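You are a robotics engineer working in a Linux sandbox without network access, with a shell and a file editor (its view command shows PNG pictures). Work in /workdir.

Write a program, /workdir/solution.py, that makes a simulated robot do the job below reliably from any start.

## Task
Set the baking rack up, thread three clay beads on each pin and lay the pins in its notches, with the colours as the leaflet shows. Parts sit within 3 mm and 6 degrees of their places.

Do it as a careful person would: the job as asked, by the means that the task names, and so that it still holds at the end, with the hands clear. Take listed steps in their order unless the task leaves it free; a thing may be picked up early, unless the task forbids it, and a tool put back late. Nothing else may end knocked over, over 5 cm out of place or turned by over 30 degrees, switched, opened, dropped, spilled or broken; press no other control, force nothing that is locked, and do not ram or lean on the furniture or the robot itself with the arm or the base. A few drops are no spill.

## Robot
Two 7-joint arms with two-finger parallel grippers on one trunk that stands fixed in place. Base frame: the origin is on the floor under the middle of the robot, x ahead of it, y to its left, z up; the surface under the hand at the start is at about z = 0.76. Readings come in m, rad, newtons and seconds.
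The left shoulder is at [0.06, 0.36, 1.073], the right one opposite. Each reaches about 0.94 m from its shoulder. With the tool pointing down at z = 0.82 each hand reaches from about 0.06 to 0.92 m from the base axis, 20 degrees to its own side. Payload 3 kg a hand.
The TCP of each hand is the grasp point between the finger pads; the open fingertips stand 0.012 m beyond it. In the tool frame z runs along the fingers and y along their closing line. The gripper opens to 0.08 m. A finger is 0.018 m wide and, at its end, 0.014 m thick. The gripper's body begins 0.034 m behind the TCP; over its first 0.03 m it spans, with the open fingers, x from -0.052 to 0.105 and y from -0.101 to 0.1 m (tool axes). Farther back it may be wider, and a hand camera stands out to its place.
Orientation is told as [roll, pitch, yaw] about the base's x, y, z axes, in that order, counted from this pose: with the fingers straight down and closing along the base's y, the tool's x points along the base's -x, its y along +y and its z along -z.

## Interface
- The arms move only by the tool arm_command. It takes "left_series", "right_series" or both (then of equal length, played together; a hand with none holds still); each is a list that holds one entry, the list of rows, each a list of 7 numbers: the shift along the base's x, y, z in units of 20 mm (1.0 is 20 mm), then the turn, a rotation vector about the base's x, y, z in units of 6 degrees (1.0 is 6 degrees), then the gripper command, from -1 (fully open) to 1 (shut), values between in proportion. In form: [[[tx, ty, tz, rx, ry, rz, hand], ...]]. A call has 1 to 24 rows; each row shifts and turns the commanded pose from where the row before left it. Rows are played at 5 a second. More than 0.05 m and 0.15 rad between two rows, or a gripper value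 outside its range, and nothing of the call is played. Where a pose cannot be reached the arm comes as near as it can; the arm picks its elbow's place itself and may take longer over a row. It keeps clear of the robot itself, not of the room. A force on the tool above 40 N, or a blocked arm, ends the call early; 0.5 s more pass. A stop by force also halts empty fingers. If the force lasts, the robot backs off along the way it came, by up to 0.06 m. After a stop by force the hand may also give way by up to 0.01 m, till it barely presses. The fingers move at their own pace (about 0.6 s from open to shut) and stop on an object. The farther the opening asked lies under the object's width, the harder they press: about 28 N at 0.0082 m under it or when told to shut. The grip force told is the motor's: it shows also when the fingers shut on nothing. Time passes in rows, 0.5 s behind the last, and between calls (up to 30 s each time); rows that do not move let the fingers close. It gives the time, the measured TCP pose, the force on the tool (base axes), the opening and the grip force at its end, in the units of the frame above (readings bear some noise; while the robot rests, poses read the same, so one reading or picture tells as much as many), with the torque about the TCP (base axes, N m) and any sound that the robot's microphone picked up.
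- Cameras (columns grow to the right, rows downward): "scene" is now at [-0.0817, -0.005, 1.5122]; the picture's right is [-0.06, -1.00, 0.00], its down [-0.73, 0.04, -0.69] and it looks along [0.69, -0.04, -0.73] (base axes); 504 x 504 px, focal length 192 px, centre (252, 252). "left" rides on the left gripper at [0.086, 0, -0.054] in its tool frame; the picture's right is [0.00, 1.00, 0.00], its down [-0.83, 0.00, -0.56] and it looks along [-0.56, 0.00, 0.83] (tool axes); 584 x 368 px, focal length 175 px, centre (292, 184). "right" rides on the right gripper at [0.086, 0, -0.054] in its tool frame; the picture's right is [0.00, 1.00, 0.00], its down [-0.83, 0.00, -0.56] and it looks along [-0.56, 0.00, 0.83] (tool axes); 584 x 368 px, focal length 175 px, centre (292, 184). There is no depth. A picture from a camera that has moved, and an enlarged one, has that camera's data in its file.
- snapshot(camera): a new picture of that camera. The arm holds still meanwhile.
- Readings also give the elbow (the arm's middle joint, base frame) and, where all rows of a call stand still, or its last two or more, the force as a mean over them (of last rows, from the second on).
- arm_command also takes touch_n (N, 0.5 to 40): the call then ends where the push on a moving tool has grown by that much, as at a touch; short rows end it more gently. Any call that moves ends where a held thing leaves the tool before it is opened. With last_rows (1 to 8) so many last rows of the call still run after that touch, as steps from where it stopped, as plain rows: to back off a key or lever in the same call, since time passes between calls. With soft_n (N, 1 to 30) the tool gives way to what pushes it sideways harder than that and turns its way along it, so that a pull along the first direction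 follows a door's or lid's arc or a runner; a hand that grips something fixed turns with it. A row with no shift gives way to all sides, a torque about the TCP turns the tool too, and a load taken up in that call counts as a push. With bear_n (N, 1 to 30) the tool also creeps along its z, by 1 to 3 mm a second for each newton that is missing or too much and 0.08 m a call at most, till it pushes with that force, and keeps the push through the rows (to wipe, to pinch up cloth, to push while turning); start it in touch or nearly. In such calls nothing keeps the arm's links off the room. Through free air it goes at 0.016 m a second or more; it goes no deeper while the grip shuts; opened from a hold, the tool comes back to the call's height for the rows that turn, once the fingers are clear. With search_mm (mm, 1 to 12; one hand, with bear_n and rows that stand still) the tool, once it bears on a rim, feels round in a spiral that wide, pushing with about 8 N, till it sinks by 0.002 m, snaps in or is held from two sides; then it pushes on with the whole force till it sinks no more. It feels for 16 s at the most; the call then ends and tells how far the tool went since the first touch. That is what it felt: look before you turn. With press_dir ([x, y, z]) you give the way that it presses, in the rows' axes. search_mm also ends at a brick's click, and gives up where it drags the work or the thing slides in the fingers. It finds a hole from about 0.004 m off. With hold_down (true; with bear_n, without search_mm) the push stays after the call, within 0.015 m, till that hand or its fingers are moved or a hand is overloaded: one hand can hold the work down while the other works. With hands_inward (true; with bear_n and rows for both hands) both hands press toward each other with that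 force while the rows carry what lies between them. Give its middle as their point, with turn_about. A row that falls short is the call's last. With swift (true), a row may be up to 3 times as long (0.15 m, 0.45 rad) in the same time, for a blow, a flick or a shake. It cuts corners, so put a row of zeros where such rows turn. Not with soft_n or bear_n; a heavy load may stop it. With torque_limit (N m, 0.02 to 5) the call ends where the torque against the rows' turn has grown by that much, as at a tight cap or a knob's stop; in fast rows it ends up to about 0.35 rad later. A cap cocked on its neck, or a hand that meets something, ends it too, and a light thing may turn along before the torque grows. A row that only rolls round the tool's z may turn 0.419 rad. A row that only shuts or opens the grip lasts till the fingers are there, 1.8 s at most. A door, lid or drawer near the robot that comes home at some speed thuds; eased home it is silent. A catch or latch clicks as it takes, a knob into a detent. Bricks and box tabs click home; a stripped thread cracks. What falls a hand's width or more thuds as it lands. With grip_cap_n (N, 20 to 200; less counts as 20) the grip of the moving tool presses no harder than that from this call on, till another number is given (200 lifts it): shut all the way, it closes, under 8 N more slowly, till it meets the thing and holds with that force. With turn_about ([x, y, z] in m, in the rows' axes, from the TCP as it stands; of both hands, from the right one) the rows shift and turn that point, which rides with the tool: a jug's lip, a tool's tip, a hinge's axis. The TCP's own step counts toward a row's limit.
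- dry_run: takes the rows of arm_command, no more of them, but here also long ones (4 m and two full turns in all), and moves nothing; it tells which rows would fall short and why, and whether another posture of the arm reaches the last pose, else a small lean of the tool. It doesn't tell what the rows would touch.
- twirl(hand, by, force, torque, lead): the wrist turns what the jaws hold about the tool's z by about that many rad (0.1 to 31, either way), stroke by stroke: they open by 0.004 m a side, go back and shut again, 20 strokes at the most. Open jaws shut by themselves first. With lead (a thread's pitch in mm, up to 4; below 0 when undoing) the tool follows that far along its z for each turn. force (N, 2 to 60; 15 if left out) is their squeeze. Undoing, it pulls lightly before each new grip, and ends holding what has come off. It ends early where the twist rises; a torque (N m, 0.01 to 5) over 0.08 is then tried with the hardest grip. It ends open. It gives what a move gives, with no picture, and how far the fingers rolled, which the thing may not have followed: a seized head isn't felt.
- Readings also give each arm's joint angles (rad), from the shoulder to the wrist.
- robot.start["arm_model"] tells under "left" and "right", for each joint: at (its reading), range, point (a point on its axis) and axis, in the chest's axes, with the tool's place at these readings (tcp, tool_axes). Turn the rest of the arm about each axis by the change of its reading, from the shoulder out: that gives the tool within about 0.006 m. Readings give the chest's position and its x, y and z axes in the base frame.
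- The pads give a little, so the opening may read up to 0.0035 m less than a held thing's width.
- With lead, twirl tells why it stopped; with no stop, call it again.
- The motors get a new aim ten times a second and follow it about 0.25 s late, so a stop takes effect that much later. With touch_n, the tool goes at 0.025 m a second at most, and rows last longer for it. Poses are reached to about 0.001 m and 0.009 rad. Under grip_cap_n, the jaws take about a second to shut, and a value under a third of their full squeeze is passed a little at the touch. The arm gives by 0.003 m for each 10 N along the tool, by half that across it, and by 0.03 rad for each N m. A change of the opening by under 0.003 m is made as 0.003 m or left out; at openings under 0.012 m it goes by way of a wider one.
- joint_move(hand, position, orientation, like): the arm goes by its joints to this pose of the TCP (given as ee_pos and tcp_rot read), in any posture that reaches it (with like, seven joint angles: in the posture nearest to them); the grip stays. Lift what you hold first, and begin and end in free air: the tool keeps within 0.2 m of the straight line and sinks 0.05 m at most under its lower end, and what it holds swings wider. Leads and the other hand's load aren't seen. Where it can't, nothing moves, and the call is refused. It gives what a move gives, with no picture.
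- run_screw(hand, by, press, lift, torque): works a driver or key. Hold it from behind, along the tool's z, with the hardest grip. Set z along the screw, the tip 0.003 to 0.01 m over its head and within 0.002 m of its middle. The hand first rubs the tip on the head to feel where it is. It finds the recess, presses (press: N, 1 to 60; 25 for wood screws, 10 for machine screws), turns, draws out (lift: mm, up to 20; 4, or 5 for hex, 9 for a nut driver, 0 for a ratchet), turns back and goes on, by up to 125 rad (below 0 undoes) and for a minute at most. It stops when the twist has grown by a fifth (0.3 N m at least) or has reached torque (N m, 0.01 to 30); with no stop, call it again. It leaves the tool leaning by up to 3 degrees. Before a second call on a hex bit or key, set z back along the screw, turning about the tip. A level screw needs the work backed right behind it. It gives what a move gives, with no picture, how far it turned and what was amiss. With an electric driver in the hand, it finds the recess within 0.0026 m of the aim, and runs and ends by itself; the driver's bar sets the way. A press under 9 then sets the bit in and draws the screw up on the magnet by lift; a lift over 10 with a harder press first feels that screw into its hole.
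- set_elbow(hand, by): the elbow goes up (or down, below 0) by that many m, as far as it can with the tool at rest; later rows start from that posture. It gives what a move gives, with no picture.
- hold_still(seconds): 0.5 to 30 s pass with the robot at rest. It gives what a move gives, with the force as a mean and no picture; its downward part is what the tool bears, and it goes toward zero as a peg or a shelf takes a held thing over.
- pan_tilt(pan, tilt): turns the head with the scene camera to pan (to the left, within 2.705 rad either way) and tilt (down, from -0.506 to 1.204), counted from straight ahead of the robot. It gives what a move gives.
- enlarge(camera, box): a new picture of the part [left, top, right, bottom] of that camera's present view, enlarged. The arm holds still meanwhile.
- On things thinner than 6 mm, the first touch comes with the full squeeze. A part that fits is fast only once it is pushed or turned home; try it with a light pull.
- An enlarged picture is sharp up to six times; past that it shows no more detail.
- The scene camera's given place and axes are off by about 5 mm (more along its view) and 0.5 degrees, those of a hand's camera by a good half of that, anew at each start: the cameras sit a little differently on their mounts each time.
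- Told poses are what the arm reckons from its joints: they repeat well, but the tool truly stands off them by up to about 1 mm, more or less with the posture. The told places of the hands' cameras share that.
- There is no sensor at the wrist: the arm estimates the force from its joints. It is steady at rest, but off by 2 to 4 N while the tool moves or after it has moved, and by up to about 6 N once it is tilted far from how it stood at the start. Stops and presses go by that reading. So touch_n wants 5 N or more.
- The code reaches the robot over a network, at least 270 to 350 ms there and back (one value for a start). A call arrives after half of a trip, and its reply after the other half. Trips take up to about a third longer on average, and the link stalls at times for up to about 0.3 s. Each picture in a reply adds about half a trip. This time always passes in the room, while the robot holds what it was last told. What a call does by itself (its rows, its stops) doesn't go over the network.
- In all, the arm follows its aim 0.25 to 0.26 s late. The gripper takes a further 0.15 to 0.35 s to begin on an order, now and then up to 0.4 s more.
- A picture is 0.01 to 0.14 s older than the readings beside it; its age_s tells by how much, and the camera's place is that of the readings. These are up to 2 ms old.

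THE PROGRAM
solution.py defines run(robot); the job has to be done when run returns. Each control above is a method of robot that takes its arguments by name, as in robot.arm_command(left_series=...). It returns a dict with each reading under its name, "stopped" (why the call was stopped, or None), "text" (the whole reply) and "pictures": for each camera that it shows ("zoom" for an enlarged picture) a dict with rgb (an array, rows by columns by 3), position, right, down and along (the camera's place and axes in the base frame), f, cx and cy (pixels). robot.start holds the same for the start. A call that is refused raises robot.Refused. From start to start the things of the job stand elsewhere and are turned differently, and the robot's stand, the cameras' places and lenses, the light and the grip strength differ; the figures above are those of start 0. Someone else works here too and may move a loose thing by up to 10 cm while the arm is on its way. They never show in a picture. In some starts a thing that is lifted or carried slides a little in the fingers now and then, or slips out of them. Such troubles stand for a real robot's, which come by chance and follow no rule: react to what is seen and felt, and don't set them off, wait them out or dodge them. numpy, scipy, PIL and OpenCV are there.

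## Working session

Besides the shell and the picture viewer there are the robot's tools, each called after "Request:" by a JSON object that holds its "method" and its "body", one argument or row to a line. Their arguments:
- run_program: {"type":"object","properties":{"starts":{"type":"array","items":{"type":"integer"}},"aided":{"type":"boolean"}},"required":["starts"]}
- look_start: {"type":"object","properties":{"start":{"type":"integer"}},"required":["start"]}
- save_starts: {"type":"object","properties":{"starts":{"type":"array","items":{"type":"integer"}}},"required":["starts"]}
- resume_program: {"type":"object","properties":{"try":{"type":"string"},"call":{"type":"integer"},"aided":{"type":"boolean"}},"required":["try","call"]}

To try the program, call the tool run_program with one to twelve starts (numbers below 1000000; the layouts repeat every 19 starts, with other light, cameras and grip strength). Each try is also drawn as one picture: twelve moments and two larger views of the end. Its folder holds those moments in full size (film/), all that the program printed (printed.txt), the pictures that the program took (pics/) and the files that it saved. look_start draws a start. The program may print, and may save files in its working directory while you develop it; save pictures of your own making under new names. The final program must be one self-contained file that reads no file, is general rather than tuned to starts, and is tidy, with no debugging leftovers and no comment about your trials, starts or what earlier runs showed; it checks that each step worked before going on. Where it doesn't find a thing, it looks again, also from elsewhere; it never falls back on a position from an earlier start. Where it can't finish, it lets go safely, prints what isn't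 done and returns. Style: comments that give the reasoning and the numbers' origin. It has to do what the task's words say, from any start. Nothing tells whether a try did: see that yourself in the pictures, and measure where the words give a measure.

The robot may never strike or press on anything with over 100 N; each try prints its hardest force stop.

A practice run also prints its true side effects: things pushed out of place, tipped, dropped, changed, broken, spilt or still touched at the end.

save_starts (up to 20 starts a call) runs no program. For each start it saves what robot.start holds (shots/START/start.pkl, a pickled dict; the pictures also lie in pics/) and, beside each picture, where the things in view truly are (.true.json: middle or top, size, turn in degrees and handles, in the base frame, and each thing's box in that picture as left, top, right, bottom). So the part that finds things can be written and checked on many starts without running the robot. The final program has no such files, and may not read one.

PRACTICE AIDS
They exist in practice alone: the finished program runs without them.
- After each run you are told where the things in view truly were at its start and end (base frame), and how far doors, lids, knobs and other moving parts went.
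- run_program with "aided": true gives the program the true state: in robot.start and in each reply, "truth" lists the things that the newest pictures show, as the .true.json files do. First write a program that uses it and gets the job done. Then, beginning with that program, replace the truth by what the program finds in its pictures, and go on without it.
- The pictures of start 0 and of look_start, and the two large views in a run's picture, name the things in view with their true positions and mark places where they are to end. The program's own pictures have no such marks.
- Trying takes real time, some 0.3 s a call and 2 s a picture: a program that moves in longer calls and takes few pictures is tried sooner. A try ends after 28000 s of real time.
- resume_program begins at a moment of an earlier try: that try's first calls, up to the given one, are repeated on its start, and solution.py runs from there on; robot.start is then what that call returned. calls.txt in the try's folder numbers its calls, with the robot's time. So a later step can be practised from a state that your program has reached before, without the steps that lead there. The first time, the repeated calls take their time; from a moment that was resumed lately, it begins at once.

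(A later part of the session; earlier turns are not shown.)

```bash
cd /workdir && python3 t_end.py 049 | tail -30; python3 final.py; wc -l solution.py
```

```text
150 base moved [0. 0. 0.] 0.0 side 0.8 [-0.4  0.7  0. ] pin 1.1 [-0.   1.  -0.5] bead 2.0 [-1.9  0.7  0. ]
151 base moved [0. 0. 0.] 0.0 side 0.8 [ 0.4 -0.7  0. ] pin 1.5 [ 0.  -1.4 -0.5] bead 1.8 [-0.5 -1.7  0. ]
152 base moved [0. 0. 0.] 0.0 side 0.8 [ 0.4 -0.7  0. ] pin 1.1 [ 0.7 -0.7 -0.5] bead 1.3 [ 1.2 -0.4  0. ]
153 base moved [0. 0. 0.] 0.0 side 0.5 [0.5 0.  0. ] pin 2.1 [ 2.  -0.  -0.5] bead 2.2 [ 2. -1.  0.]
154 base moved [0. 0. 0.] 0.0 side 0.5 [-0.5  0.   0. ] pin 1.5 [ 1.  -1.  -0.5] bead 2.2 [ 2. -1.  0.]
155 base moved [ 1. -1.  0.] 0.0 side 2.2 [-0.4  2.1  0. ] pin 1.9 [ 0.   1.8 -0.5] bead 2.6 [0.5 2.5 0. ]
156 base moved [0. 0. 0.] 0.0 side 0.8 [ 0.4 -0.7  0. ] pin 1.6 [ 1.4 -0.4 -0.5] bead 1.9 [1.9 0.3 0. ]
157 base moved [0. 0. 0.] 0.0 side 0.5 [-0.5 -0.   0. ] pin 0.5 [-0.  -0.  -0.5] bead 1.0 [-1. -0.  0.]
158 base moved [0. 0. 0.] 0.0 side 0.5 [0.5 0.  0. ] pin 2.1 [ 2.  -0.  -0.5] bead 2.0 [ 2. -0.  0.]
159 base moved [0. 0. 0.] 0.0 side 0.3 [ 0.3 -0.   0. ] pin 1.1 [ 0.  -1.  -0.5] bead 2.2 [-1.9 -1.1  0. ]
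160 base moved [0. 0. 0.] 0.0 side 0.3 [ 0.3 -0.   0. ] pin 1.6 [ 1.4 -0.4 -0.5] bead 1.6 [ 1.2 -1.   0. ]
161 base moved [0. 0. 0.] 0.0 side 0.5 [ 0.5 -0.   0. ] pin 2.3 [ 2.  -1.  -0.5] bead 2.0 [2. 0. 0.]
2580 lines; over 120: 0 max 120
2579 solution.py
```

```bash
cd /workdir && cp solution.py v/final_v8.py && rm -rf src_v8 && cp -r src src_v8 && sed -n 1,420p solution.py
```

```text
"""Sets up a bead baking rack, threads three beads on each pin and lays the pins in the rack.

The head camera finds the board that the kit lies on.  All finer places come
from the hand cameras, by fitting the edges of models of the parts, and the
colours come from the leaflet.  The work goes in the order of the task:

1. the two sides go from their holder into the slots of the base,
2. the beads are slipped over the pins, which stand in their block,
3. each pin is taken by its tip, turned level and laid in its notches.

Every step looks first and is repeated until it sees its work done, so a part
that has been moved or has slipped is found again wherever it lies.
"""

import itertools
from collections import namedtuple

import cv2
import numpy as np
from scipy import ndimage
from scipy.spatial.transform import Rotation

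MM = 0.001
DEG = np.pi / 180
UP = np.array([0.0, 0.0, 1.0])


class Trouble(Exception):
    """A step did not work; the caller looks again and retries."""


class NoRoute(Trouble):
    """A hand cannot get to a pose, and has not set out for it."""


def vec(*values):
    return np.array(values, float)


def unit(v):
    return v / np.linalg.norm(v, axis=-1, keepdims=True)


def turn(rotvec):
    return cv2.Rodrigues(np.asarray(rotvec, float))[0]


def turn_between(a, b):
    """Rotation vector that takes orientation a to orientation b."""
    return Rotation.from_matrix(b @ a.T).as_rotvec()


def wrap(angle, period=2 * np.pi):
    return (angle + period / 2) % period - period / 2


def heading(v):
    return float(np.arctan2(v[1], v[0]))


def level(yaw):
    return vec(np.cos(yaw), np.sin(yaw), 0)


# ---------------------------------------------------------------------------
# Arms
# ---------------------------------------------------------------------------

TOOL_DOWN = np.diag([-1.0, 1.0, -1.0])
FULL_OPENING = 80 * MM


class Pose(namedtuple("Pose", "p yaw tilt")):
    """A tool pose whose closing line is level, which is all this job needs.

    The camera sits behind the tool and faces along yaw.  A positive tilt
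    raises the camera and leans the wrist away from it.  Yaw is not wrapped,
    since it stands for a definite winding of the last joint.
    """

    @property
    def R(self):
        return turn(UP * self.yaw) @ turn(vec(0, self.tilt, 0)) @ TOOL_DOWN

    def moved(self, shift):
        return self._replace(p=self.p + shift)

    def at_height(self, z):
        return self._replace(p=vec(self.p[0], self.p[1], z))


# A tool pose that is turned anyhow.
FreePose = namedtuple("FreePose", "p R")


def between(a, b, step, turn_step):
    """Poses from a (left out) to b, no farther apart than the given steps."""
    swing = np.hypot(b.yaw - a.yaw, b.tilt - a.tilt)
    n = int(max(1, np.ceil(np.linalg.norm(b.p - a.p) / step), np.ceil(swing / turn_step)))
    return [Pose(*(x + (y - x) * k / n for x, y in zip(a, b))) for k in range(1, n + 1)]


class Kinematics:
    """The arm model that the robot tells, used to judge poses before moving."""

    def __init__(self, model, chest):
        self.rest = np.array(model["at"])
        self.low, self.high = np.array(model["range"]).T
        self.points = np.array(model["point"]) + chest
        self.axes = unit(np.array(model["axis"]))
        self.tcp = np.array(model["tcp"]) + chest
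        self.tool = np.array(model["tool_axes"]).T
        self.shoulder = self.points[0]
        # Parked, the hand is high up beside its shoulder, out of the other arm's way.
        bearing = 75 * DEG * np.sign(self.shoulder[1])
        self.parked = Pose(self.shoulder + 0.33 * level(bearing) + 0.08 * UP, bearing, 0.0)

    def forward(self, q):
        R, t = np.eye(3), np.zeros(3)
        points, axes = [], []
        for point, axis, angle in zip(self.points, self.axes, q - self.rest):
            points.append(R @ point + t)
            axes.append(R @ axis)
            R = R @ turn(axis * angle)
            t = points[-1] - R @ point
        return R @ self.tcp + t, R @ self.tool, np.array(points), np.array(axes)

    def bearing(self, p):
        return heading(p - self.shoulder)

    def yaws(self, p, step, through=0.0):
        """The yaws, a step apart, to which the last joint can wind at p."""
        sign = np.sign(self.axes[6, 2])
        low, high = sorted(self.bearing(p) + sign * vec(self.low[6], self.high[6]))
        # With the tool tilted, the other wrist joints add to that.
        first = np.ceil((low - 1 - through) / step)
        return np.arange(through + first * step, high + 1, step)

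    def solve(self, pose):
        """Elbow-up joint angles for a pose, or None where there are none."""
        R = pose.R
        if np.linalg.norm(pose.p - 0.207 * R[:, 2] - self.shoulder) > 0.81:
            return None
        bearing = self.bearing(pose.p)
        q = vec(bearing * self.axes[0, 2], 0.4, 0, 1.6, 0, 1.1,
                (pose.yaw - bearing) * np.sign(self.axes[6, 2]))
        for _ in range(40):
            p, now, points, axes = self.forward(q)
            # The seventh equation keeps the upper arm untwisted: elbow up.
            miss = np.r_[pose.p - p, 0.3 * cv2.Rodrigues(R @ now.T)[0].ravel(), -0.05 * q[2]]
            if np.abs(miss[:6]).max() < 0.3 * MM:
                return q
            J = np.vstack([np.cross(axes, p - points).T, 0.3 * axes.T, 0.05 * np.eye(7)[2]])
            dq = np.linalg.solve(J.T @ J + 2e-4 * np.eye(7), J.T @ miss)
            q = q + dq * min(1, 0.5 / np.abs(dq).max())
        return None

    def ease(self, pose):
        """How far (rad) the pose keeps all joints from their ends; below 0 out of reach."""
        # The robot keeps hand and wrist about this far from its own column, and farther from the other arm.
        mirror = vec(1, -1, 1)
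        columns = np.array([self.shoulder, self.shoulder * mirror, self.parked.p * mirror])
        tool = np.array([pose.p, pose.p - 0.207 * pose.R[:, 2]])
        if (np.linalg.norm((tool[:, None] - columns)[..., :2], axis=2) < vec(0.22, 0.29, 0.29)).any():
            return -1.0
        q = self.solve(pose)
        if q is None:
            return -1.0
        room = np.minimum(q - self.low, self.high - q)
        # The arm is fully stretched with the elbow at 0.47 rad, before its stop.
        room[3] = min(q[3] - 0.47, self.high[3] - q[3])
        # A wrist that is stretched straight may flip over, so that counts nearly like an end.
        room[5] = min(room[5], 0.1 + 0.6 * max(q[5], 0))
        return float(room.min())


class Arm:
    """Moves one hand and keeps track of its commanded pose and its readings."""

    def __init__(self, robot, name, readings):
        self.robot, self.name, self.readings = robot, name, readings
        self.kinematics = Kinematics(robot.start["arm_model"][name],
                                     np.array(robot.start["chest position"]))
        self.opening = FULL_OPENING
        self.pose = Pose(self.p, 0.0, 0.0)
        self.resync()

    @property
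    def p(self):
        return np.array(self.readings[self.name + "_ee_pos"])

    @property
    def R(self):
        return Rotation.from_euler("xyz", self.readings[self.name + "_tcp_rot"]).as_matrix() @ TOOL_DOWN

    @property
    def joints(self):
        return np.array(self.readings[self.name + "_joint angles"])

    @property
    def width(self):
        return self.readings[self.name + "_gripper_width"]

    @property
    def holds(self):
        # The thinnest part, a pin, reads 3.5 mm between the pads.
        return self.opening == 0 and self.width > 1.5 * MM

    def resync(self):
        """Take the measured pose for the commanded one, as the robot does after a stop."""
        R = self.R
        yaw = self.pose.yaw + wrap(heading(R[:, 1]) - np.pi / 2 - self.pose.yaw)
        tilt = np.arctan2(-R[:, 2] @ level(yaw), -R[2, 2])
        self.pose = Pose(self.p, yaw, float(tilt))
        self.aim = self.p, R

    def rows(self, poses):
        p, R = self.aim
        hand = 1 - 2 * self.opening / FULL_OPENING
        rows = []
        for pose in poses:
            rows.append(np.r_[(pose.p - p) / 0.02, turn_between(R, pose.R) / (6 * DEG), hand].tolist())
            p, R = pose.p, pose.R
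        return {self.name + "_series": [rows]}

    def play(self, poses, **options):
        """Play one row for each pose.  Returns why the robot stopped, or None."""
        for first in range(0, len(poses), 24):
            chunk = poses[first:first + 24]
            reply = self.robot.arm_command(**self.rows(chunk), **options)
            self.readings.update(reply)
            self.pose, self.aim = chunk[-1], (chunk[-1].p, chunk[-1].R)
            # A row that falls short ends the call too, though that is not told as a stop.
            short = "out of reach" in reply["text"]
            if reply["stopped"] or short:
                self.resync()
            if self.opening == 0 and not self.holds:
                raise Trouble(f"the {self.name} hand's fingers are empty")
            if short:
                raise Trouble(f"the {self.name} arm is at the end of its reach")
            if reply["stopped"]:
                return reply["stopped"]
        return None

    def path(self, goals, step, turn_step=0.13):
        poses = [self.pose]
        for goal in goals:
            poses += between(poses[-1], goal, step, turn_step)
        return poses[1:]

    def move(self, *goals, step=40 * MM, turn_step=0.13):
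        """Move through free air; anything else than arriving is trouble."""
        for _ in range(3):
            # A last row that stands still lets the arm settle before it is read.
            stopped = self.play(self.path(goals + goals[-1:], step, turn_step))
            if stopped:
                raise Trouble(f"the {self.name} hand stopped: {stopped}")
            miss = np.linalg.norm(self.p - self.pose.p)
            if miss < 3 * MM and np.linalg.norm(turn_between(self.R, self.pose.R)) < 2 * DEG:
                return
            # A long move may end a little off; after a larger miss the way on is not known to be free.
            self.resync()
            goals = goals[-1:]
            if miss > AMPLE_GAP:
                break
        raise Trouble(f"the {self.name} hand does not reach its pose")

    def can_follow(self, goals):
        """Whether the robot, which also keeps clear of itself, can move through these poses."""
        # Near a stretched wrist the exact way matters, so the rows are as short as one call allows.
        paths = (self.path(goals, 40 * MM * stretch, 0.13 * stretch) for stretch in 1.2 ** np.arange(16))
        reply = self.robot.dry_run(**self.rows(next(path for path in paths if len(path) <= 24)))
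        return "would fall short" not in reply["text"]

    @property
    def twisted(self):
        """Over many moves the elbow drifts aside, while all plans count on its being up."""
        planned = self.kinematics.solve(self.pose)
        return planned is not None and np.abs(self.joints - planned).max() > 1.0

    def swing(self, goal):
        """Go by the joints to a pose in its planned posture, which takes much room.  Returns whether it went."""
        orientation = Rotation.from_matrix(goal.R @ TOOL_DOWN).as_euler("xyz")
        try:
            self.readings.update(self.robot.joint_move(hand=self.name, position=goal.p.tolist(),
                                                       orientation=orientation.tolist(),
                                                       like=self.kinematics.solve(goal).tolist()))
        except self.robot.Refused:
            return False
        self.pose = goal
        self.resync()
        return True

    def rising(self, height):
        """Poses that lead slowly straight up, however the hand is turned."""
        return [FreePose(self.p + z * UP, self.R) for z in np.arange(5 * MM, height + 1 * MM, 5 * MM)]

    def unwinding(self):
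        """Poses that take each joint up to half a radian toward the parked posture, and the tool no lower."""
        kinematics, poses = self.kinematics, []
        way = kinematics.solve(kinematics.parked) - self.joints
        p0, R0, _, _ = kinematics.forward(self.joints)
        for share in np.linspace(0.05, 1, 20):
            p, R, _, _ = kinematics.forward(self.joints + share * way * min(0.5 / np.abs(way).max(), 1))
            poses.append(FreePose(self.p + np.maximum(p - p0, vec(-1, -1, 0)), R @ R0.T @ self.R))
        return poses

    def venture(self, poses):
        """Go through poses as far as the arm can."""
        self.readings.update(self.robot.arm_command(**self.rows(poses)))
        self.resync()

    def settle(self, goal):
        """Arrive more exactly: a long move ends up to 1.5 mm and half a degree off, which a short one can make good."""
        for _ in range(3):
            self.resync()
            self.move(goal, step=10 * MM, turn_step=0.05)
            if np.linalg.norm(self.p - goal.p) < 0.6 * MM and np.linalg.norm(turn_between(self.R, goal.R)) < 0.4 * DEG:
                break

    def feel(self, goal, step=2 * MM, touch=6):
        """Creep to a pose.  Returns whether the hand met something on the way."""
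        return bool(self.play(self.path([goal], step, 0.02), touch_n=touch))

    def grip(self, opening):
        """Set the fingers; the rows cover their delay and their travel."""
        self.opening = opening
        self.play([self.pose] * 2)
        return self.width


# ---------------------------------------------------------------------------
# Pictures and edge fitting
# ---------------------------------------------------------------------------

class Frame(namedtuple("Frame", "origin yaw")):
    """A level frame on the desk: u to the right, v away from the front, w up."""

    @property
    def R(self):
        return turn(UP * self.yaw)

    def at(self, *local):
        """Base-frame place of local coordinates, given as an array or as u, v, w."""
        return self.origin + np.asarray(local[0] if len(local) == 1 else local, float) @ self.R.T

    def local(self, points):
        return (points - self.origin) @ self.R

    def nudged(self, x):
        return Frame(self.origin + x[:3], self.yaw + x[3])


# Points of a model's edges as a picture shows them: their pixels, the pixel
# direction across the edge, the pixels to a metre there, and whether the
# channel rises (1) or falls (-1) across the edge, or does either (0).
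Edges = namedtuple("Edges", "channel pixels across scale sign")


class View(namedtuple("View", "rgb position axes f centre")):
    """A picture with its pinhole camera; the axes are right, down and along."""

    @classmethod
    def of(cls, picture):
        axes = np.array([picture[k] for k in ("right", "down", "along")], float)
        return cls(np.asarray(picture["rgb"], np.float32), np.array(picture["position"], float),
                   axes, float(picture["f"]), vec(picture["cx"], picture["cy"]))

    def corrected(self, error):
        """The view with its camera shifted and turned in its own axes."""
        return self._replace(position=self.position + error[:3] @ self.axes,
                             axes=turn(error[3:]) @ self.axes)

    @property
    def size(self):
        return vec(self.rgb.shape[1], self.rgb.shape[0])

    @property
    def brightness(self):
        """Relative to the whole picture, so that contrasts do not depend on the light."""
        return blur(self.rgb.mean(2) / np.float32(self.rgb.mean() + 10), 0.8)

    def relative(self, image):
        """A channel against its surroundings, so that edges count alike in light and in shade."""
        return blur(image, 0.9) / (blur(image, 10) + np.float32(0.2 * self.rgb.mean() + 1))

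    @property
    def colours(self):
        return self.relative(self.rgb)

    def depth(self, points):
        return np.maximum((points - self.position) @ self.axes[2], 1 * MM)

    def project(self, points):
        flat = (points - self.position) @ self.axes[:2].T
        return self.centre + self.f * flat / self.depth(points)[..., None]

    def ray(self, pixel):
        return unit(np.r_[(pixel - self.centre) / self.f, 1] @ self.axes)

    def on_plane(self, pixel, point, normal=UP):
        ray = self.ray(pixel)
        return self.position + ray * ((point - self.position) @ normal) / (ray @ normal)

    def shows(self, points, margin=2):
        pixels = self.project(points)
        return ((pixels > margin) & (pixels < self.size - margin)).all(-1)

    def edges(self, channel, points, outward, sign=0, along=None):
        """Edges at points; outward leads across them, along (if given) follows them."""
        pixels = self.project(points)
        across = self.project(points + 0.1 * MM * outward) - pixels
        if along is not None:
            normal = (self.project(points + 0.1 * MM * along) - pixels)[:, ::-1] * vec(1, -1)
            across = normal * np.where((normal * across).sum(1) < 0, -1, 1)[:, None]
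        return Edges(channel, pixels, unit(across + 1e-12), self.f / self.depth(points),
                     np.broadcast_to(sign, len(points)))


def sample(image, pixels):
```

Request:
{"method": "run_program", "body": {
  "starts": [212,213,214,215,216,217,218,219,220,221,222,223]
}}

```text
start 212: the program ran to its end; ended at 1187 s after 595 calls; force stops 0; side effects: none; picture: runs/050_start212/film.png
truly, at the start (base frame, m): notched rack side middle [0.884, 0.198, 0.797], turned -135.0 degrees; notched rack side middle [0.856, 0.17, 0.797], turned -135.0 degrees; bead pin middle [0.757, 0.163, 0.835], turned -135.0 degrees; clay bead middle [0.797, 0.17, 0.779], turned 51.0 degrees; clay bead middle [0.622, 0.05, 0.779], turned 28.0 degrees; bead pin middle [0.803, 0.117, 0.835], turned -135.0 degrees; clay bead middle [0.487, -0.237, 0.77], turned -97.0 degrees; clay bead middle [0.405, -0.013, 0.77], turned 55.0 degrees; clay bead middle [0.535, -0.074, 0.779], turned -9.0 degrees; bead pin middle [0.849, 0.071, 0.835], turned -135.0 degrees; clay bead middle [0.71, 0.129, 0.779], turned 24.0 degrees; clay bead middle [0.518, 0.1, 0.77], turned -168.0 degrees; clay bead middle [0.541, 0.036, 0.779], turned -5.0 degrees; bead rack leaflet middle [0.867, -0.204, 0.893], turned -132.0 degrees; baking rack base middle [0.721, 0.0, 0.776], turned -135.0 degrees; bead board middle [0.693, 0.028, 0.775], turned -135.0 degrees
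truly, at the end (base frame, m): notched rack side middle [0.748, 0.028, 0.797], turned -135.0 degrees; notched rack side middle [0.694, -0.027, 0.797], turned -135.0 degrees; bead pin middle [0.692, 0.028, 0.809], turned 135.0 degrees; clay bead middle [0.763, -0.014, 0.809], turned 135.0 degrees; clay bead middle [0.749, -0.029, 0.809], turned 135.0 degrees; clay bead middle [0.735, -0.042, 0.809], turned -45.0 degrees; bead pin middle [0.72, 0.0, 0.809], turned 135.0 degrees; clay bead middle [0.735, 0.015, 0.809], turned -45.0 degrees; clay bead middle [0.721, 0.0, 0.809], turned 133.0 degrees; clay bead middle [0.707, -0.014, 0.809], turned 135.0 degrees; bead pin middle [0.749, -0.028, 0.809], turned 135.0 degrees; clay bead middle [0.706, 0.043, 0.809], turned -45.0 degrees; clay bead middle [0.692, 0.029, 0.809], turned -45.0 degrees; clay bead middle [0.678, 0.014, 0.809], turned -45.0 degrees
The rack is set up and all three pins lie in it.

start 213: the program ran to its end; ended at 1003 s after 554 calls; force stops 0; side effects: none; picture: runs/050_start213/film.png
truly, at the start (base frame, m): notched rack side middle [0.813, 0.127, 0.797], turned -135.0 degrees; notched rack side middle [0.785, 0.099, 0.797], turned -135.0 degrees; bead pin middle [0.686, 0.092, 0.835], turned -135.0 degrees; clay bead middle [0.528, -0.102, 0.779], turned 32.0 degrees; clay bead middle [0.558, -0.216, 0.779], turned -156.0 degrees; clay bead middle [0.481, -0.093, 0.779], turned 120.0 degrees; bead pin middle [0.732, 0.046, 0.835], turned -135.0 degrees; clay bead middle [0.455, -0.286, 0.779], turned 163.0 degrees; clay bead middle [0.451, -0.03, 0.779], turned 86.0 degrees; clay bead middle [0.479, -0.231, 0.779], turned 133.0 degrees; bead pin middle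 [0.778, 0.0, 0.835], turned -135.0 degrees; clay bead middle [0.339, -0.146, 0.779], turned 12.0 degrees; clay bead middle [0.504, -0.307, 0.779], turned 167.0 degrees; clay bead middle [0.472, 0.054, 0.77], turned -146.0 degrees; bead rack leaflet middle [0.833, -0.236, 0.893], turned -132.0 degrees; bead board middle [0.622, -0.042, 0.775], turned -135.0 degrees
truly, at the end (base frame, m): notched rack side middle [0.678, -0.044, 0.797], turned -135.0 degrees; notched rack side middle [0.623, -0.098, 0.797], turned -135.0 degrees; bead pin middle [0.622, -0.043, 0.809], turned -45.0 degrees; clay bead middle [0.693, -0.086, 0.809], turned -45.0 degrees; clay bead middle [0.679, -0.1, 0.809], turned 135.0 degrees; clay bead middle [0.665, -0.114, 0.809], turned -45.0 degrees; bead pin middle [0.65, -0.071, 0.809], turned 135.0 degrees; clay bead middle [0.665, -0.057, 0.809], turned 135.0 degrees; clay bead middle [0.65, -0.071, 0.809], turned -44.0 degrees; clay bead middle [0.636, -0.085, 0.809], turned 135.0 degrees; bead pin middle [0.679, -0.1, 0.809], turned 135.0 degrees; clay bead middle [0.637, -0.028, 0.809], turned -45.0 degrees; clay bead middle [0.623, -0.043, 0.809], turned 135.0 degrees; clay bead middle [0.608, -0.056, 0.809], turned -45.0 degrees
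Trying again: bead 2 of the far pin is no longer as it was.
The rack is set up and all three pins lie in it.

start 214: the program ran to its end; ended at 1244 s after 628 calls; force stops 0; side effects: none; picture: runs/050_start214/film.png
truly, at the start (base frame, m): notched rack side middle [0.435, 0.665, 0.797], turned -90.0 degrees; notched rack side middle [0.435, 0.625, 0.797], turned -90.0 degrees; bead pin middle [0.37, 0.55, 0.835], turned -90.0 degrees; clay bead middle [0.494, 0.177, 0.779], turned -9.0 degrees; clay bead middle [0.315, 0.407, 0.779], turned 110.0 degrees; clay bead middle [0.461, 0.593, 0.779], turned -153.0 degrees; bead pin middle [0.435, 0.55, 0.835], turned -90.0 degrees; clay bead middle [0.612, 0.16, 0.77], turned 151.0 degrees; clay bead middle [0.354, 0.224, 0.779], turned 23.0 degrees; bead pin middle [0.5, 0.55, 0.835], turned -90.0 degrees; clay bead middle [0.284, 0.449, 0.779], turned 171.0 degrees; clay bead middle [0.503, 0.118, 0.779], turned -32.0 degrees; clay bead middle [0.297, 0.189, 0.779], turned -101.0 degrees; bead board middle [0.42, 0.41, 0.775], turned -90.0 degrees; baking rack base middle [0.46, 0.41, 0.776], turned -90.0 degrees; burnt clay offcut middle [0.74, 0.074, 0.764], turned -38.0 degrees
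truly, at the end (base frame, m): notched rack side middle [0.46, 0.449, 0.797], turned -90.0 degrees; notched rack side middle [0.46, 0.372, 0.797], turned -90.0 degrees; bead pin middle [0.42, 0.41, 0.809], turned 0.0 degrees; clay bead middle [0.5, 0.431, 0.809], turned 0.0 degrees; clay bead middle [0.5, 0.411, 0.809], turned 0.0 degrees; clay bead middle [0.5, 0.391, 0.809], turned 1.0 degrees; bead pin middle [0.46, 0.409, 0.809], turned 180.0 degrees; clay bead middle [0.46, 0.43, 0.809], turned 0.0 degrees; clay bead middle [0.46, 0.41, 0.809], turned 180.0 degrees; clay bead middle [0.46, 0.39, 0.809], turned 180.0 degrees; bead pin middle [0.5, 0.409, 0.809], turned 0.0 degrees; clay bead middle [0.419, 0.43, 0.809], turned -180.0 degrees; clay bead middle [0.42, 0.41, 0.809], turned 0.0 degrees; clay bead middle [0.42, 0.39, 0.809], turned -180.0 degrees
truly, parts that move: kitchen scale tare button slides from 0 (shut) to 2 (open) mm: -0 at the start, -0 to -0 on the way, -0 at the end
The rack is set up and all three pins lie in it.

start 215: the program ran to its end; ended at 1239 s after 621 calls; force stops 0; side effects: none; picture: runs/050_start215/film.png
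truly, at the start (base frame, m): notched rack side middle [0.635, 0.265, 0.797], turned -90.0 degrees; notched rack side middle [0.635, 0.225, 0.797], turned -90.0 degrees; bead pin middle [0.57, 0.15, 0.835], turned -90.0 degrees; clay bead middle [0.476, 0.161, 0.779], turned 31.0 degrees; clay bead middle [0.574, -0.258, 0.779], turned 33.0 degrees; clay bead middle [0.672, -0.231, 0.779], turned 146.0 degrees; bead pin middle [0.635, 0.15, 0.835], turned -90.0 degrees; clay bead middle [0.596, -0.168, 0.779], turned 29.0 degrees; clay bead middle [0.785, -0.236, 0.77], turned 87.0 degrees; clay bead middle [0.57, -0.112, 0.779], turned -110.0 degrees; bead pin middle [0.7, 0.15, 0.835], turned -90.0 degrees; clay bead middle [0.508, -0.014, 0.779], turned -55.0 degrees; clay bead middle [0.691, -0.326, 0.77], turned -26.0 degrees; clay bead middle [0.484, -0.084, 0.779], turned -111.0 degrees; baking rack base middle [0.66, 0.01, 0.776], turned -90.0 degrees; bead board middle [0.62, 0.01, 0.775], turned -90.0 degrees
truly, at the end (base frame, m): notched rack side middle [0.661, 0.048, 0.797], turned -90.0 degrees; notched rack side middle [0.66, -0.029, 0.797], turned -90.0 degrees; bead pin middle [0.621, 0.009, 0.809], turned 180.0 degrees; clay bead middle [0.7, 0.029, 0.809], turned 0.0 degrees; clay bead middle [0.7, 0.009, 0.809], turned -180.0 degrees; clay bead middle [0.7, -0.011, 0.809], turned 0.0 degrees; bead pin middle [0.66, 0.01, 0.809], turned 180.0 degrees; clay bead middle [0.66, 0.031, 0.809], turned 180.0 degrees; clay bead middle [0.66, 0.01, 0.809], turned 180.0 degrees; clay bead middle [0.66, -0.01, 0.809], turned 0.0 degrees; bead pin middle [0.7, 0.009, 0.809], turned -180.0 degrees; clay bead middle [0.62, 0.03, 0.809], turned 180.0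 degrees; clay bead middle [0.62, 0.01, 0.809], turned 180.0 degrees; clay bead middle [0.621, -0.01, 0.809], turned 0.0 degrees
Trying again: bead 3 of the far pin is no longer as it was.
The rack is set up and all three pins lie in it.

start 216: the program ran to its end; ended at 1148 s after 591 calls; force stops 0; side effects: none; picture: runs/050_start216/film.png
truly, at the start (base frame, m): notched rack side middle [0.849, 0.092, 0.797], turned -135.0 degrees; notched rack side middle [0.82, 0.064, 0.797], turned -135.0 degrees; bead pin middle [0.721, 0.057, 0.835], turned -135.0 degrees; clay bead middle [0.614, 0.075, 0.779], turned 169.0 degrees; clay bead middle [0.619, 0.01, 0.779], turned 24.0 degrees; clay bead middle [0.382, -0.174, 0.779], turned 41.0 degrees; bead pin middle [0.767, 0.011, 0.835], turned -135.0 degrees; clay bead middle [0.544, 0.005, 0.779], turned -15.0 degrees; clay bead middle [0.508, -0.025, 0.779], turned 35.0 degrees; clay bead middle [0.547, -0.206, 0.779], turned 98.0 degrees; bead pin middle [0.813, -0.035, 0.835], turned -135.0 degrees; clay bead middle [0.518, -0.279, 0.779], turned -59.0 degrees; clay bead middle [0.613, -0.243, 0.779], turned -86.0 degrees; clay bead middle [0.42, -0.253, 0.779], turned -66.0 degrees; bead board middle [0.658, -0.078, 0.775], turned -135.0 degrees; baking rack base middle [0.686, -0.106, 0.776], turned -135.0 degrees
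truly, at the end (base frame, m): notched rack side middle [0.713, -0.078, 0.797], turned -135.0 degrees; notched rack side middle [0.658, -0.133, 0.797], turned -135.0 degrees; bead pin middle [0.657, -0.077, 0.809], turned 135.0 degrees; clay bead middle [0.729, -0.12, 0.809], turned 135.0 degrees; clay bead middle [0.714, -0.135, 0.809], turned -45.0 degrees; clay bead middle [0.7, -0.149, 0.809], turned 135.0 degrees; bead pin middle [0.686, -0.105, 0.809], turned 135.0 degrees; clay bead middle [0.7, -0.092, 0.809], turned 135.0 degrees; clay bead middle [0.686, -0.106, 0.809], turned 135.0 degrees; clay bead middle [0.672, -0.119, 0.809], turned -45.0 degrees; bead pin middle [0.714, -0.135, 0.809], turned 135.0 degrees; clay bead middle [0.671, -0.062, 0.809], turned 135.0 degrees; clay bead middle [0.657, -0.077, 0.809], turned -45.0 degrees; clay bead middle [0.643, -0.091, 0.809], turned 135.0 degrees
The rack is set up and all three pins lie in it.

start 217: the program ran to its end; ended at 1032 s after 572 calls; force stops 0; side effects: none; picture: runs/050_start217/film.png
truly, at the start (base frame, m): notched rack side middle [0.848, 0.163, 0.797], turned -135.0 degrees; notched rack side middle [0.82, 0.135, 0.797], turned -135.0 degrees; bead pin middle [0.721, 0.127, 0.835], turned -135.0 degrees; clay bead middle [0.361, -0.172, 0.77], turned -56.0 degrees; clay bead middle [0.466, -0.027, 0.779], turned -16.0 degrees; clay bead middle [0.57, 0.016, 0.779], turned -90.0 degrees; bead pin middle [0.767, 0.081, 0.835], turned -135.0 degrees; clay bead middle [0.472, -0.231, 0.779], turned -66.0 degrees; clay bead middle [0.601, 0.132, 0.779], turned 136.0 degrees; clay bead middle [0.535, -0.213, 0.779], turned -9.0 degrees; bead pin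 middle [0.813, 0.035, 0.835], turned -135.0 degrees; clay bead middle [0.53, -0.293, 0.779], turned 2.0 degrees; clay bead middle [0.49, 0.088, 0.77], turned 24.0 degrees; clay bead middle [0.52, -0.149, 0.779], turned 72.0 degrees; baking rack base middle [0.686, -0.035, 0.776], turned -135.0 degrees; bead rack leaflet middle [0.837, -0.218, 0.893], turned -138.0 degrees
truly, at the end (base frame, m): notched rack side middle [0.713, -0.008, 0.797], turned -135.0 degrees; notched rack side middle [0.658, -0.062, 0.797], turned -135.0 degrees; bead pin middle [0.657, -0.007, 0.809], turned -45.0 degrees; clay bead middle [0.729, -0.049, 0.809], turned -46.0 degrees; clay bead middle [0.713, -0.064, 0.809], turned 137.0 degrees; clay bead middle [0.699, -0.078, 0.809], turned 135.0 degrees; bead pin middle [0.685, -0.036, 0.809], turned 135.0 degrees; clay bead middle [0.699, -0.021, 0.809], turned 135.0 degrees; clay bead middle [0.685, -0.035, 0.809], turned 135.0 degrees; clay bead middle [0.671, -0.049, 0.809], turned -45.0 degrees; bead pin middle [0.713, -0.064, 0.809], turned 135.0 degrees; clay bead middle [0.672, 0.007, 0.809], turned -45.0 degrees; clay bead middle [0.657, -0.007, 0.809], turned 135.0 degrees; clay bead middle [0.643, -0.021, 0.809], turned -45.0 degrees; kitchen scale tare button middle [0.48, -0.841, 0.929], slid to -0.0 (shut 0.0, open 0.002)
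truly, parts that move: kitchen scale tare button slides from 0 (shut) to 2 (open) mm: -0 at the start, -0 to -0 on the way, -0 at the end
The rack is set up and all three pins lie in it.

start 218: the program ran to its end; ended at 1166 s after 668 calls; force stops 0; side effects: none; picture: runs/050_start218/film.png
truly, at the start (base frame, m): notched rack side middle [0.585, 0.665, 0.797], turned -90.0 degrees; notched rack side middle [0.585, 0.625, 0.797], turned -90.0 degrees; bead pin middle [0.52, 0.55, 0.835], turned -90.0 degrees; clay bead middle [0.568, 0.096, 0.77], turned 139.0 degrees; clay bead middle [0.407, 0.309, 0.77], turned 12.0 degrees; clay bead middle [0.474, 0.463, 0.779], turned 159.0 degrees; bead pin middle [0.585, 0.55, 0.835], turned -90.0 degrees; clay bead middle [0.655, 0.241, 0.779], turned 10.0 degrees; clay bead middle [0.67, 0.096, 0.77], turned 161.0 degrees; clay bead middle [0.471, 0.132, 0.779], turned -102.0 degrees; bead pin middle [0.65, 0.55, 0.835], turned -90.0 degrees; clay bead middle [0.454, 0.181, 0.779], turned 63.0 degrees; clay bead middle [0.766, 0.144, 0.77], turned 150.0 degrees; clay bead middle [0.408, 0.239, 0.77], turned 119.0 degrees; bead board middle [0.57, 0.41, 0.775], turned -90.0 degrees; baking rack base middle [0.61, 0.41, 0.776], turned -90.0 degrees
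truly, at the end (base frame, m): notched rack side middle [0.61, 0.448, 0.797], turned -90.0 degrees; notched rack side middle [0.61, 0.371, 0.797], turned -90.0 degrees; bead pin middle [0.57, 0.409, 0.809], turned 0.0 degrees; clay bead middle [0.65, 0.432, 0.809], turned 180.0 degrees; clay bead middle [0.65, 0.411, 0.809], turned 180.0 degrees; clay bead middle [0.65, 0.391, 0.809], turned -16.0 degrees; bead pin middle [0.61, 0.41, 0.809], turned 180.0 degrees; clay bead middle [0.61, 0.431, 0.809], turned 0.0 degrees; clay bead middle [0.609, 0.411, 0.809], turned 179.0 degrees; clay bead middle [0.61, 0.39, 0.809], turned 0.0 degrees; bead pin middle [0.65, 0.41, 0.809], turned 0.0 degrees; clay bead middle [0.57, 0.43, 0.809], turned 180.0 degrees; clay bead middle [0.57, 0.41, 0.809], turned 180.0 degrees; clay bead middle [0.57, 0.39, 0.809], turned -177.0 degrees
The rack is set up and all three pins lie in it.

start 219: the program ran to its end; ended at 1128 s after 588 calls; force stops 0; side effects: none; picture: runs/050_start219/film.png
truly, at the start (base frame, m): notched rack side middle [0.585, 0.315, 0.797], turned -90.0 degrees; notched rack side middle [0.585, 0.275, 0.797], turned -90.0 degrees; bead pin middle [0.52, 0.2, 0.835], turned -90.0 degrees; clay bead middle [0.449, -0.071, 0.779], turned 25.0 degrees; clay bead middle [0.616, -0.231, 0.779], turned 174.0 degrees; clay bead middle [0.428, 0.142, 0.779], turned -118.0 degrees; bead pin middle [0.585, 0.2, 0.835], turned -90.0 degrees; clay bead middle [0.425, 0.093, 0.779], turned 162.0 degrees; clay bead middle [0.473, -0.017, 0.779], turned -140.0 degrees; clay bead middle [0.45, -0.293, 0.77], turned 64.0 degrees; bead pin middle [0.65, 0.2, 0.835], turned -90.0 degrees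; clay bead middle [0.56, -0.225, 0.779], turned -141.0 degrees; clay bead middle [0.487, 0.115, 0.779], turned 55.0 degrees; clay bead middle [0.733, -0.21, 0.77], turned 90.0 degrees; bead board middle [0.57, 0.06, 0.775], turned -90.0 degrees; baking rack base middle [0.61, 0.06, 0.776], turned -90.0 degrees
truly, at the end (base frame, m): notched rack side middle [0.61, 0.098, 0.797], turned -90.0 degrees; notched rack side middle [0.61, 0.021, 0.797], turned -90.0 degrees; bead pin middle [0.57, 0.059, 0.809], turned 180.0 degrees; clay bead middle [0.65, 0.08, 0.809], turned 180.0 degrees; clay bead middle [0.65, 0.059, 0.809], turned 0.0 degrees; clay bead middle [0.65, 0.039, 0.809], turned 0.0 degrees; bead pin middle [0.61, 0.059, 0.809], turned 180.0 degrees; clay bead middle [0.61, 0.08, 0.809], turned 0.0 degrees; clay bead middle [0.61, 0.06, 0.809], turned 0.0 degrees; clay bead middle [0.609, 0.04, 0.809], turned 0.0 degrees; bead pin middle [0.65, 0.059, 0.809], turned 180.0 degrees; clay bead middle [0.57, 0.079, 0.809], turned 0.0 degrees; clay bead middle [0.57, 0.059, 0.809], turned 0.0 degrees; clay bead middle [0.57, 0.039, 0.809], turned 180.0 degrees
The rack is set up and all three pins lie in it.

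start 220: the program ran to its end; ended at 947 s after 548 calls; force stops 0; side effects: none; picture: runs/050_start220/film.png
truly, at the start (base frame, m): notched rack side middle [0.813, 0.127, 0.797], turned -135.0 degrees; notched rack side middle [0.785, 0.099, 0.797], turned -135.0 degrees; bead pin middle [0.686, 0.092, 0.835], turned -135.0 degrees; clay bead middle [0.713, 0.012, 0.779], turned 113.0 degrees; clay bead middle [0.479, 0.001, 0.779], turned -80.0 degrees; bead pin middle [0.732, 0.046, 0.835], turned -135.0 degrees; clay bead middle [0.437, -0.202, 0.779], turned -152.0 degrees; clay bead middle [0.45, -0.035, 0.779], turned -160.0 degrees; bead pin middle [0.778, 0.0, 0.835], turned -135.0 degrees; clay bead middle [0.438, -0.259, 0.779], turned -132.0 degrees; clay bead middle [0.54, 0.044, 0.779], turned -20.0 degrees; burnt clay offcut middle [0.611, -0.506, 0.764], turned -83.0 degrees; burnt clay offcut middle [0.651, -0.495, 0.766], turned -135.0 degrees; bead rack leaflet middle [0.822, -0.254, 0.893], turned -139.0 degrees; burnt clay offcut middle [0.601, -0.544, 0.766], turned -35.0 degrees; bead board middle [0.622, -0.042, 0.775], turned -135.0 degrees
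truly, at the end (base frame, m): notched rack side middle [0.678, -0.044, 0.797], turned -135.0 degrees; notched rack side middle [0.623, -0.098, 0.797], turned -135.0 degrees; bead pin middle [0.622, -0.043, 0.809], turned 135.0 degrees; clay bead middle [0.694, -0.085, 0.809], turned -46.0 degrees; clay bead middle [0.679, -0.099, 0.809], turned -46.0 degrees; clay bead middle [0.665, -0.113, 0.809], turned 134.0 degrees; bead pin middle [0.65, -0.071, 0.809], turned 135.0 degrees; clay bead middle [0.665, -0.056, 0.809], turned 135.0 degrees; clay bead middle [0.651, -0.07, 0.809], turned 135.0 degrees; clay bead middle [0.637, -0.085, 0.809], turned 135.0 degrees; bead pin middle [0.679, -0.099, 0.809], turned 134.0 degrees; clay bead middle [0.636, -0.028, 0.809], turned -45.0 degrees; clay bead middle [0.622, -0.043, 0.809], turned 135.0 degrees; clay bead middle [0.608, -0.057, 0.809], turned -45.0 degrees
The rack is set up and all three pins lie in it.

start 221: the program ran to its end; ended at 930 s after 540 calls; force stops 0; side effects: none; picture: runs/050_start221/film.png
truly, at the start (base frame, m): notched rack side middle [0.813, 0.198, 0.797], turned -135.0 degrees; notched rack side middle [0.785, 0.17, 0.797], turned -135.0 degrees; bead pin middle [0.686, 0.163, 0.835], turned -135.0 degrees; clay bead middle [0.315, -0.051, 0.77], turned 50.0 degrees; clay bead middle [0.634, 0.129, 0.779], turned -115.0 degrees; clay bead middle [0.357, -0.211, 0.77], turned -38.0 degrees; bead pin middle [0.732, 0.117, 0.835], turned -135.0 degrees; clay bead middle [0.421, -0.214, 0.77], turned 139.0 degrees; clay bead middle [0.474, 0.03, 0.779], turned 104.0 degrees; clay bead middle [0.559, 0.121, 0.779], turned -108.0 degrees; bead pin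 middle [0.778, 0.071, 0.835], turned -135.0 degrees; clay bead middle [0.424, 0.019, 0.779], turned -159.0 degrees; clay bead middle [0.353, -0.114, 0.779], turned 162.0 degrees; clay bead middle [0.491, -0.025, 0.779], turned -154.0 degrees; bead board middle [0.622, 0.028, 0.775], turned -135.0 degrees; burnt clay offcut middle [0.611, -0.435, 0.764], turned -83.0 degrees
truly, at the end (base frame, m): notched rack side middle [0.678, 0.027, 0.797], turned -135.0 degrees; notched rack side middle [0.623, -0.027, 0.797], turned -135.0 degrees; bead pin middle [0.622, 0.028, 0.809], turned 135.0 degrees; clay bead middle [0.694, -0.014, 0.809], turned 135.0 degrees; clay bead middle [0.68, -0.028, 0.809], turned 136.0 degrees; clay bead middle [0.666, -0.042, 0.809], turned -45.0 degrees; bead pin middle [0.651, 0.0, 0.809], turned 134.0 degrees; clay bead middle [0.666, 0.015, 0.809], turned 134.0 degrees; clay bead middle [0.651, 0.001, 0.809], turned 134.0 degrees; clay bead middle [0.637, -0.013, 0.809], turned 135.0 degrees; bead pin middle [0.679, -0.029, 0.809], turned 135.0 degrees; clay bead middle [0.637, 0.043, 0.809], turned 135.0 degrees; clay bead middle [0.623, 0.029, 0.809], turned 135.0 degrees; clay bead middle [0.608, 0.015, 0.809], turned 135.0 degrees; kitchen scale tare button middle [0.445, -0.805, 0.929], slid to -0.0 (shut 0.0, open 0.002)
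truly, parts that move: kitchen scale tare button slides from 0 (shut) to 2 (open) mm: -0 at the start, -0 to -0 on the way, -0 at the end
The rack is set up and all three pins lie in it.

start 222: the program ran to its end; ended at 1460 s after 742 calls; force stops 1, the hardest at 79 N; side effects: none; picture: runs/050_start222/film.png
truly, at the start (base frame, m): notched rack side middle [0.884, 0.198, 0.797], turned -135.0 degrees; notched rack side middle [0.856, 0.17, 0.797], turned -135.0 degrees; bead pin middle [0.757, 0.163, 0.835], turned -135.0 degrees; clay bead middle [0.791, 0.079, 0.779], turned -135.0 degrees; clay bead middle [0.609, 0.056, 0.779], turned 86.0 degrees; clay bead middle [0.617, -0.163, 0.779], turned 57.0 degrees; bead pin middle [0.803, 0.117, 0.835], turned -135.0 degrees; clay bead middle [0.631, -0.042, 0.779], turned 135.0 degrees; clay bead middle [0.574, 0.174, 0.77], turned -154.0 degrees; clay bead middle [0.528, -0.097, 0.779], turned 168.0 degrees; bead pin middle [0.849, 0.071, 0.835], turned -135.0 degrees; clay bead middle [0.588, -0.235, 0.779], turned -62.0 degrees; clay bead middle [0.548, -0.152, 0.779], turned -85.0 degrees; clay bead middle [0.437, -0.034, 0.779], turned -172.0 degrees; bead rack leaflet middle [0.868, -0.192, 0.893], turned -135.0 degrees; burnt clay offcut middle [0.682, -0.435, 0.764], turned -83.0 degrees
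truly, at the end (base frame, m): notched rack side middle [0.749, 0.028, 0.797], turned -135.0 degrees; notched rack side middle [0.694, -0.027, 0.797], turned -135.0 degrees; bead pin middle [0.693, 0.028, 0.809], turned 135.0 degrees; clay bead middle [0.765, -0.014, 0.809], turned 135.0 degrees; clay bead middle [0.75, -0.028, 0.809], turned -45.0 degrees; clay bead middle [0.736, -0.042, 0.809], turned -45.0 degrees; bead pin middle [0.721, 0.0, 0.809], turned 134.0 degrees; clay bead middle [0.736, 0.015, 0.809], turned -46.0 degrees; clay bead middle [0.722, 0.001, 0.809], turned 134.0 degrees; clay bead middle [0.707, -0.013, 0.809], turned 134.0 degrees; bead pin middle [0.75, -0.029, 0.809], turned 135.0 degrees; clay bead middle [0.708, 0.042, 0.809], turned -45.0 degrees; clay bead middle [0.693, 0.028, 0.809], turned 135.0 degrees; clay bead middle [0.679, 0.014, 0.809], turned 135.0 degrees
Trying again: the left hand does not reach its pose.
Trying again: the left hand does not reach its pose.
Trying again: the left hand does not reach its pose.
Trying again: the left hand does not reach its pose.
Trying again: the left hand stopped: stopped in row 20 (left hand): the force on the tool passed its limit at 79 N (the readings are from after the stop); the commanded pose is now the measured one.
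The rack is set up and all three pins lie in it.

start 223: the program ran to its end; ended at 1024 s after 563 calls; force stops 0; side effects: none; picture: runs/050_start223/film.png
truly, at the start (base frame, m): notched rack side middle [0.884, 0.198, 0.797], turned -135.0 degrees; notched rack side middle [0.856, 0.17, 0.797], turned -135.0 degrees; bead pin middle [0.757, 0.163, 0.835], turned -135.0 degrees; clay bead middle [0.584, -0.031, 0.779], turned -99.0 degrees; clay bead middle [0.662, 0.119, 0.779], turned 61.0 degrees; clay bead middle [0.636, 0.154, 0.779], turned 48.0 degrees; bead pin middle [0.803, 0.117, 0.835], turned -135.0 degrees; clay bead middle [0.678, 0.171, 0.779], turned -17.0 degrees; clay bead middle [0.466, -0.228, 0.77], turned -7.0 degrees; clay bead middle [0.458, -0.115, 0.779], turned -146.0 degrees; bead pin middle [0.849, 0.071, 0.835], turned -135.0 degrees; clay bead middle [0.542, 0.032, 0.779], turned -120.0 degrees; clay bead middle [0.619, 0.048, 0.779], turned 180.0 degrees; clay bead middle [0.504, -0.278, 0.77], turned 95.0 degrees; burnt clay offcut middle [0.682, -0.435, 0.764], turned -83.0 degrees; burnt clay offcut middle [0.721, -0.424, 0.766], turned -135.0 degrees
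truly, at the end (base frame, m): notched rack side middle [0.749, 0.027, 0.797], turned -135.0 degrees; notched rack side middle [0.694, -0.027, 0.797], turned -135.0 degrees; bead pin middle [0.692, 0.028, 0.809], turned 135.0 degrees; clay bead middle [0.764, -0.014, 0.809], turned -45.0 degrees; clay bead middle [0.749, -0.028, 0.809], turned 135.0 degrees; clay bead middle [0.735, -0.042, 0.809], turned 135.0 degrees; bead pin middle [0.722, 0.0, 0.809], turned 135.0 degrees; clay bead middle [0.736, 0.014, 0.809], turned 135.0 degrees; clay bead middle [0.722, 0.0, 0.809], turned -45.0 degrees; clay bead middle [0.707, -0.014, 0.809], turned 135.0 degrees; bead pin middle [0.749, -0.028, 0.809], turned 135.0 degrees; clay bead middle [0.707, 0.043, 0.809], turned 135.0 degrees; clay bead middle [0.693, 0.028, 0.809], turned 135.0 degrees; clay bead middle [0.679, 0.014, 0.809], turned 135.0 degrees
The rack is set up and all three pins lie in it.
```

```bash
cd /workdir && ls runs/050_start222 && grep -n -i "stopped\|reach\|short" runs/050_start222/calls.txt | head -30; head -20 runs/050_start222/calls.txt | cut -c1-250; cat runs/050_start222/printed.txt
```

```text
calls.txt
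film
film.png
pics
printed.txt
solution.py
1 0.2 s enlarge
2 0.8 s enlarge
3 3.1 s dry_run
4 7.8 s arm_command
5 10.0 s joint_move
6 10.5 s dry_run
7 15.7 s arm_command
8 16.1 s enlarge
9 17.0 s dry_run
10 18.9 s arm_command
11 19.3 s enlarge
12 20.0 s dry_run
13 24.3 s arm_command
14 24.6 s enlarge
15 25.2 s dry_run
16 31.0 s arm_command
17 33.7 s arm_command
18 34.1 s enlarge
19 34.8 s dry_run
20 37.4 s arm_command
Trying again: the left hand does not reach its pose.
Trying again: the left hand does not reach its pose.
Trying again: the left hand does not reach its pose.
Trying again: the left hand does not reach its pose.
Trying again: the left hand stopped: stopped in row 20 (left hand): the force on the tool passed its limit at 79 N (the readings are from after the stop); the commanded pose is now the measured one.
The rack is set up and all three pins lie in it.
```

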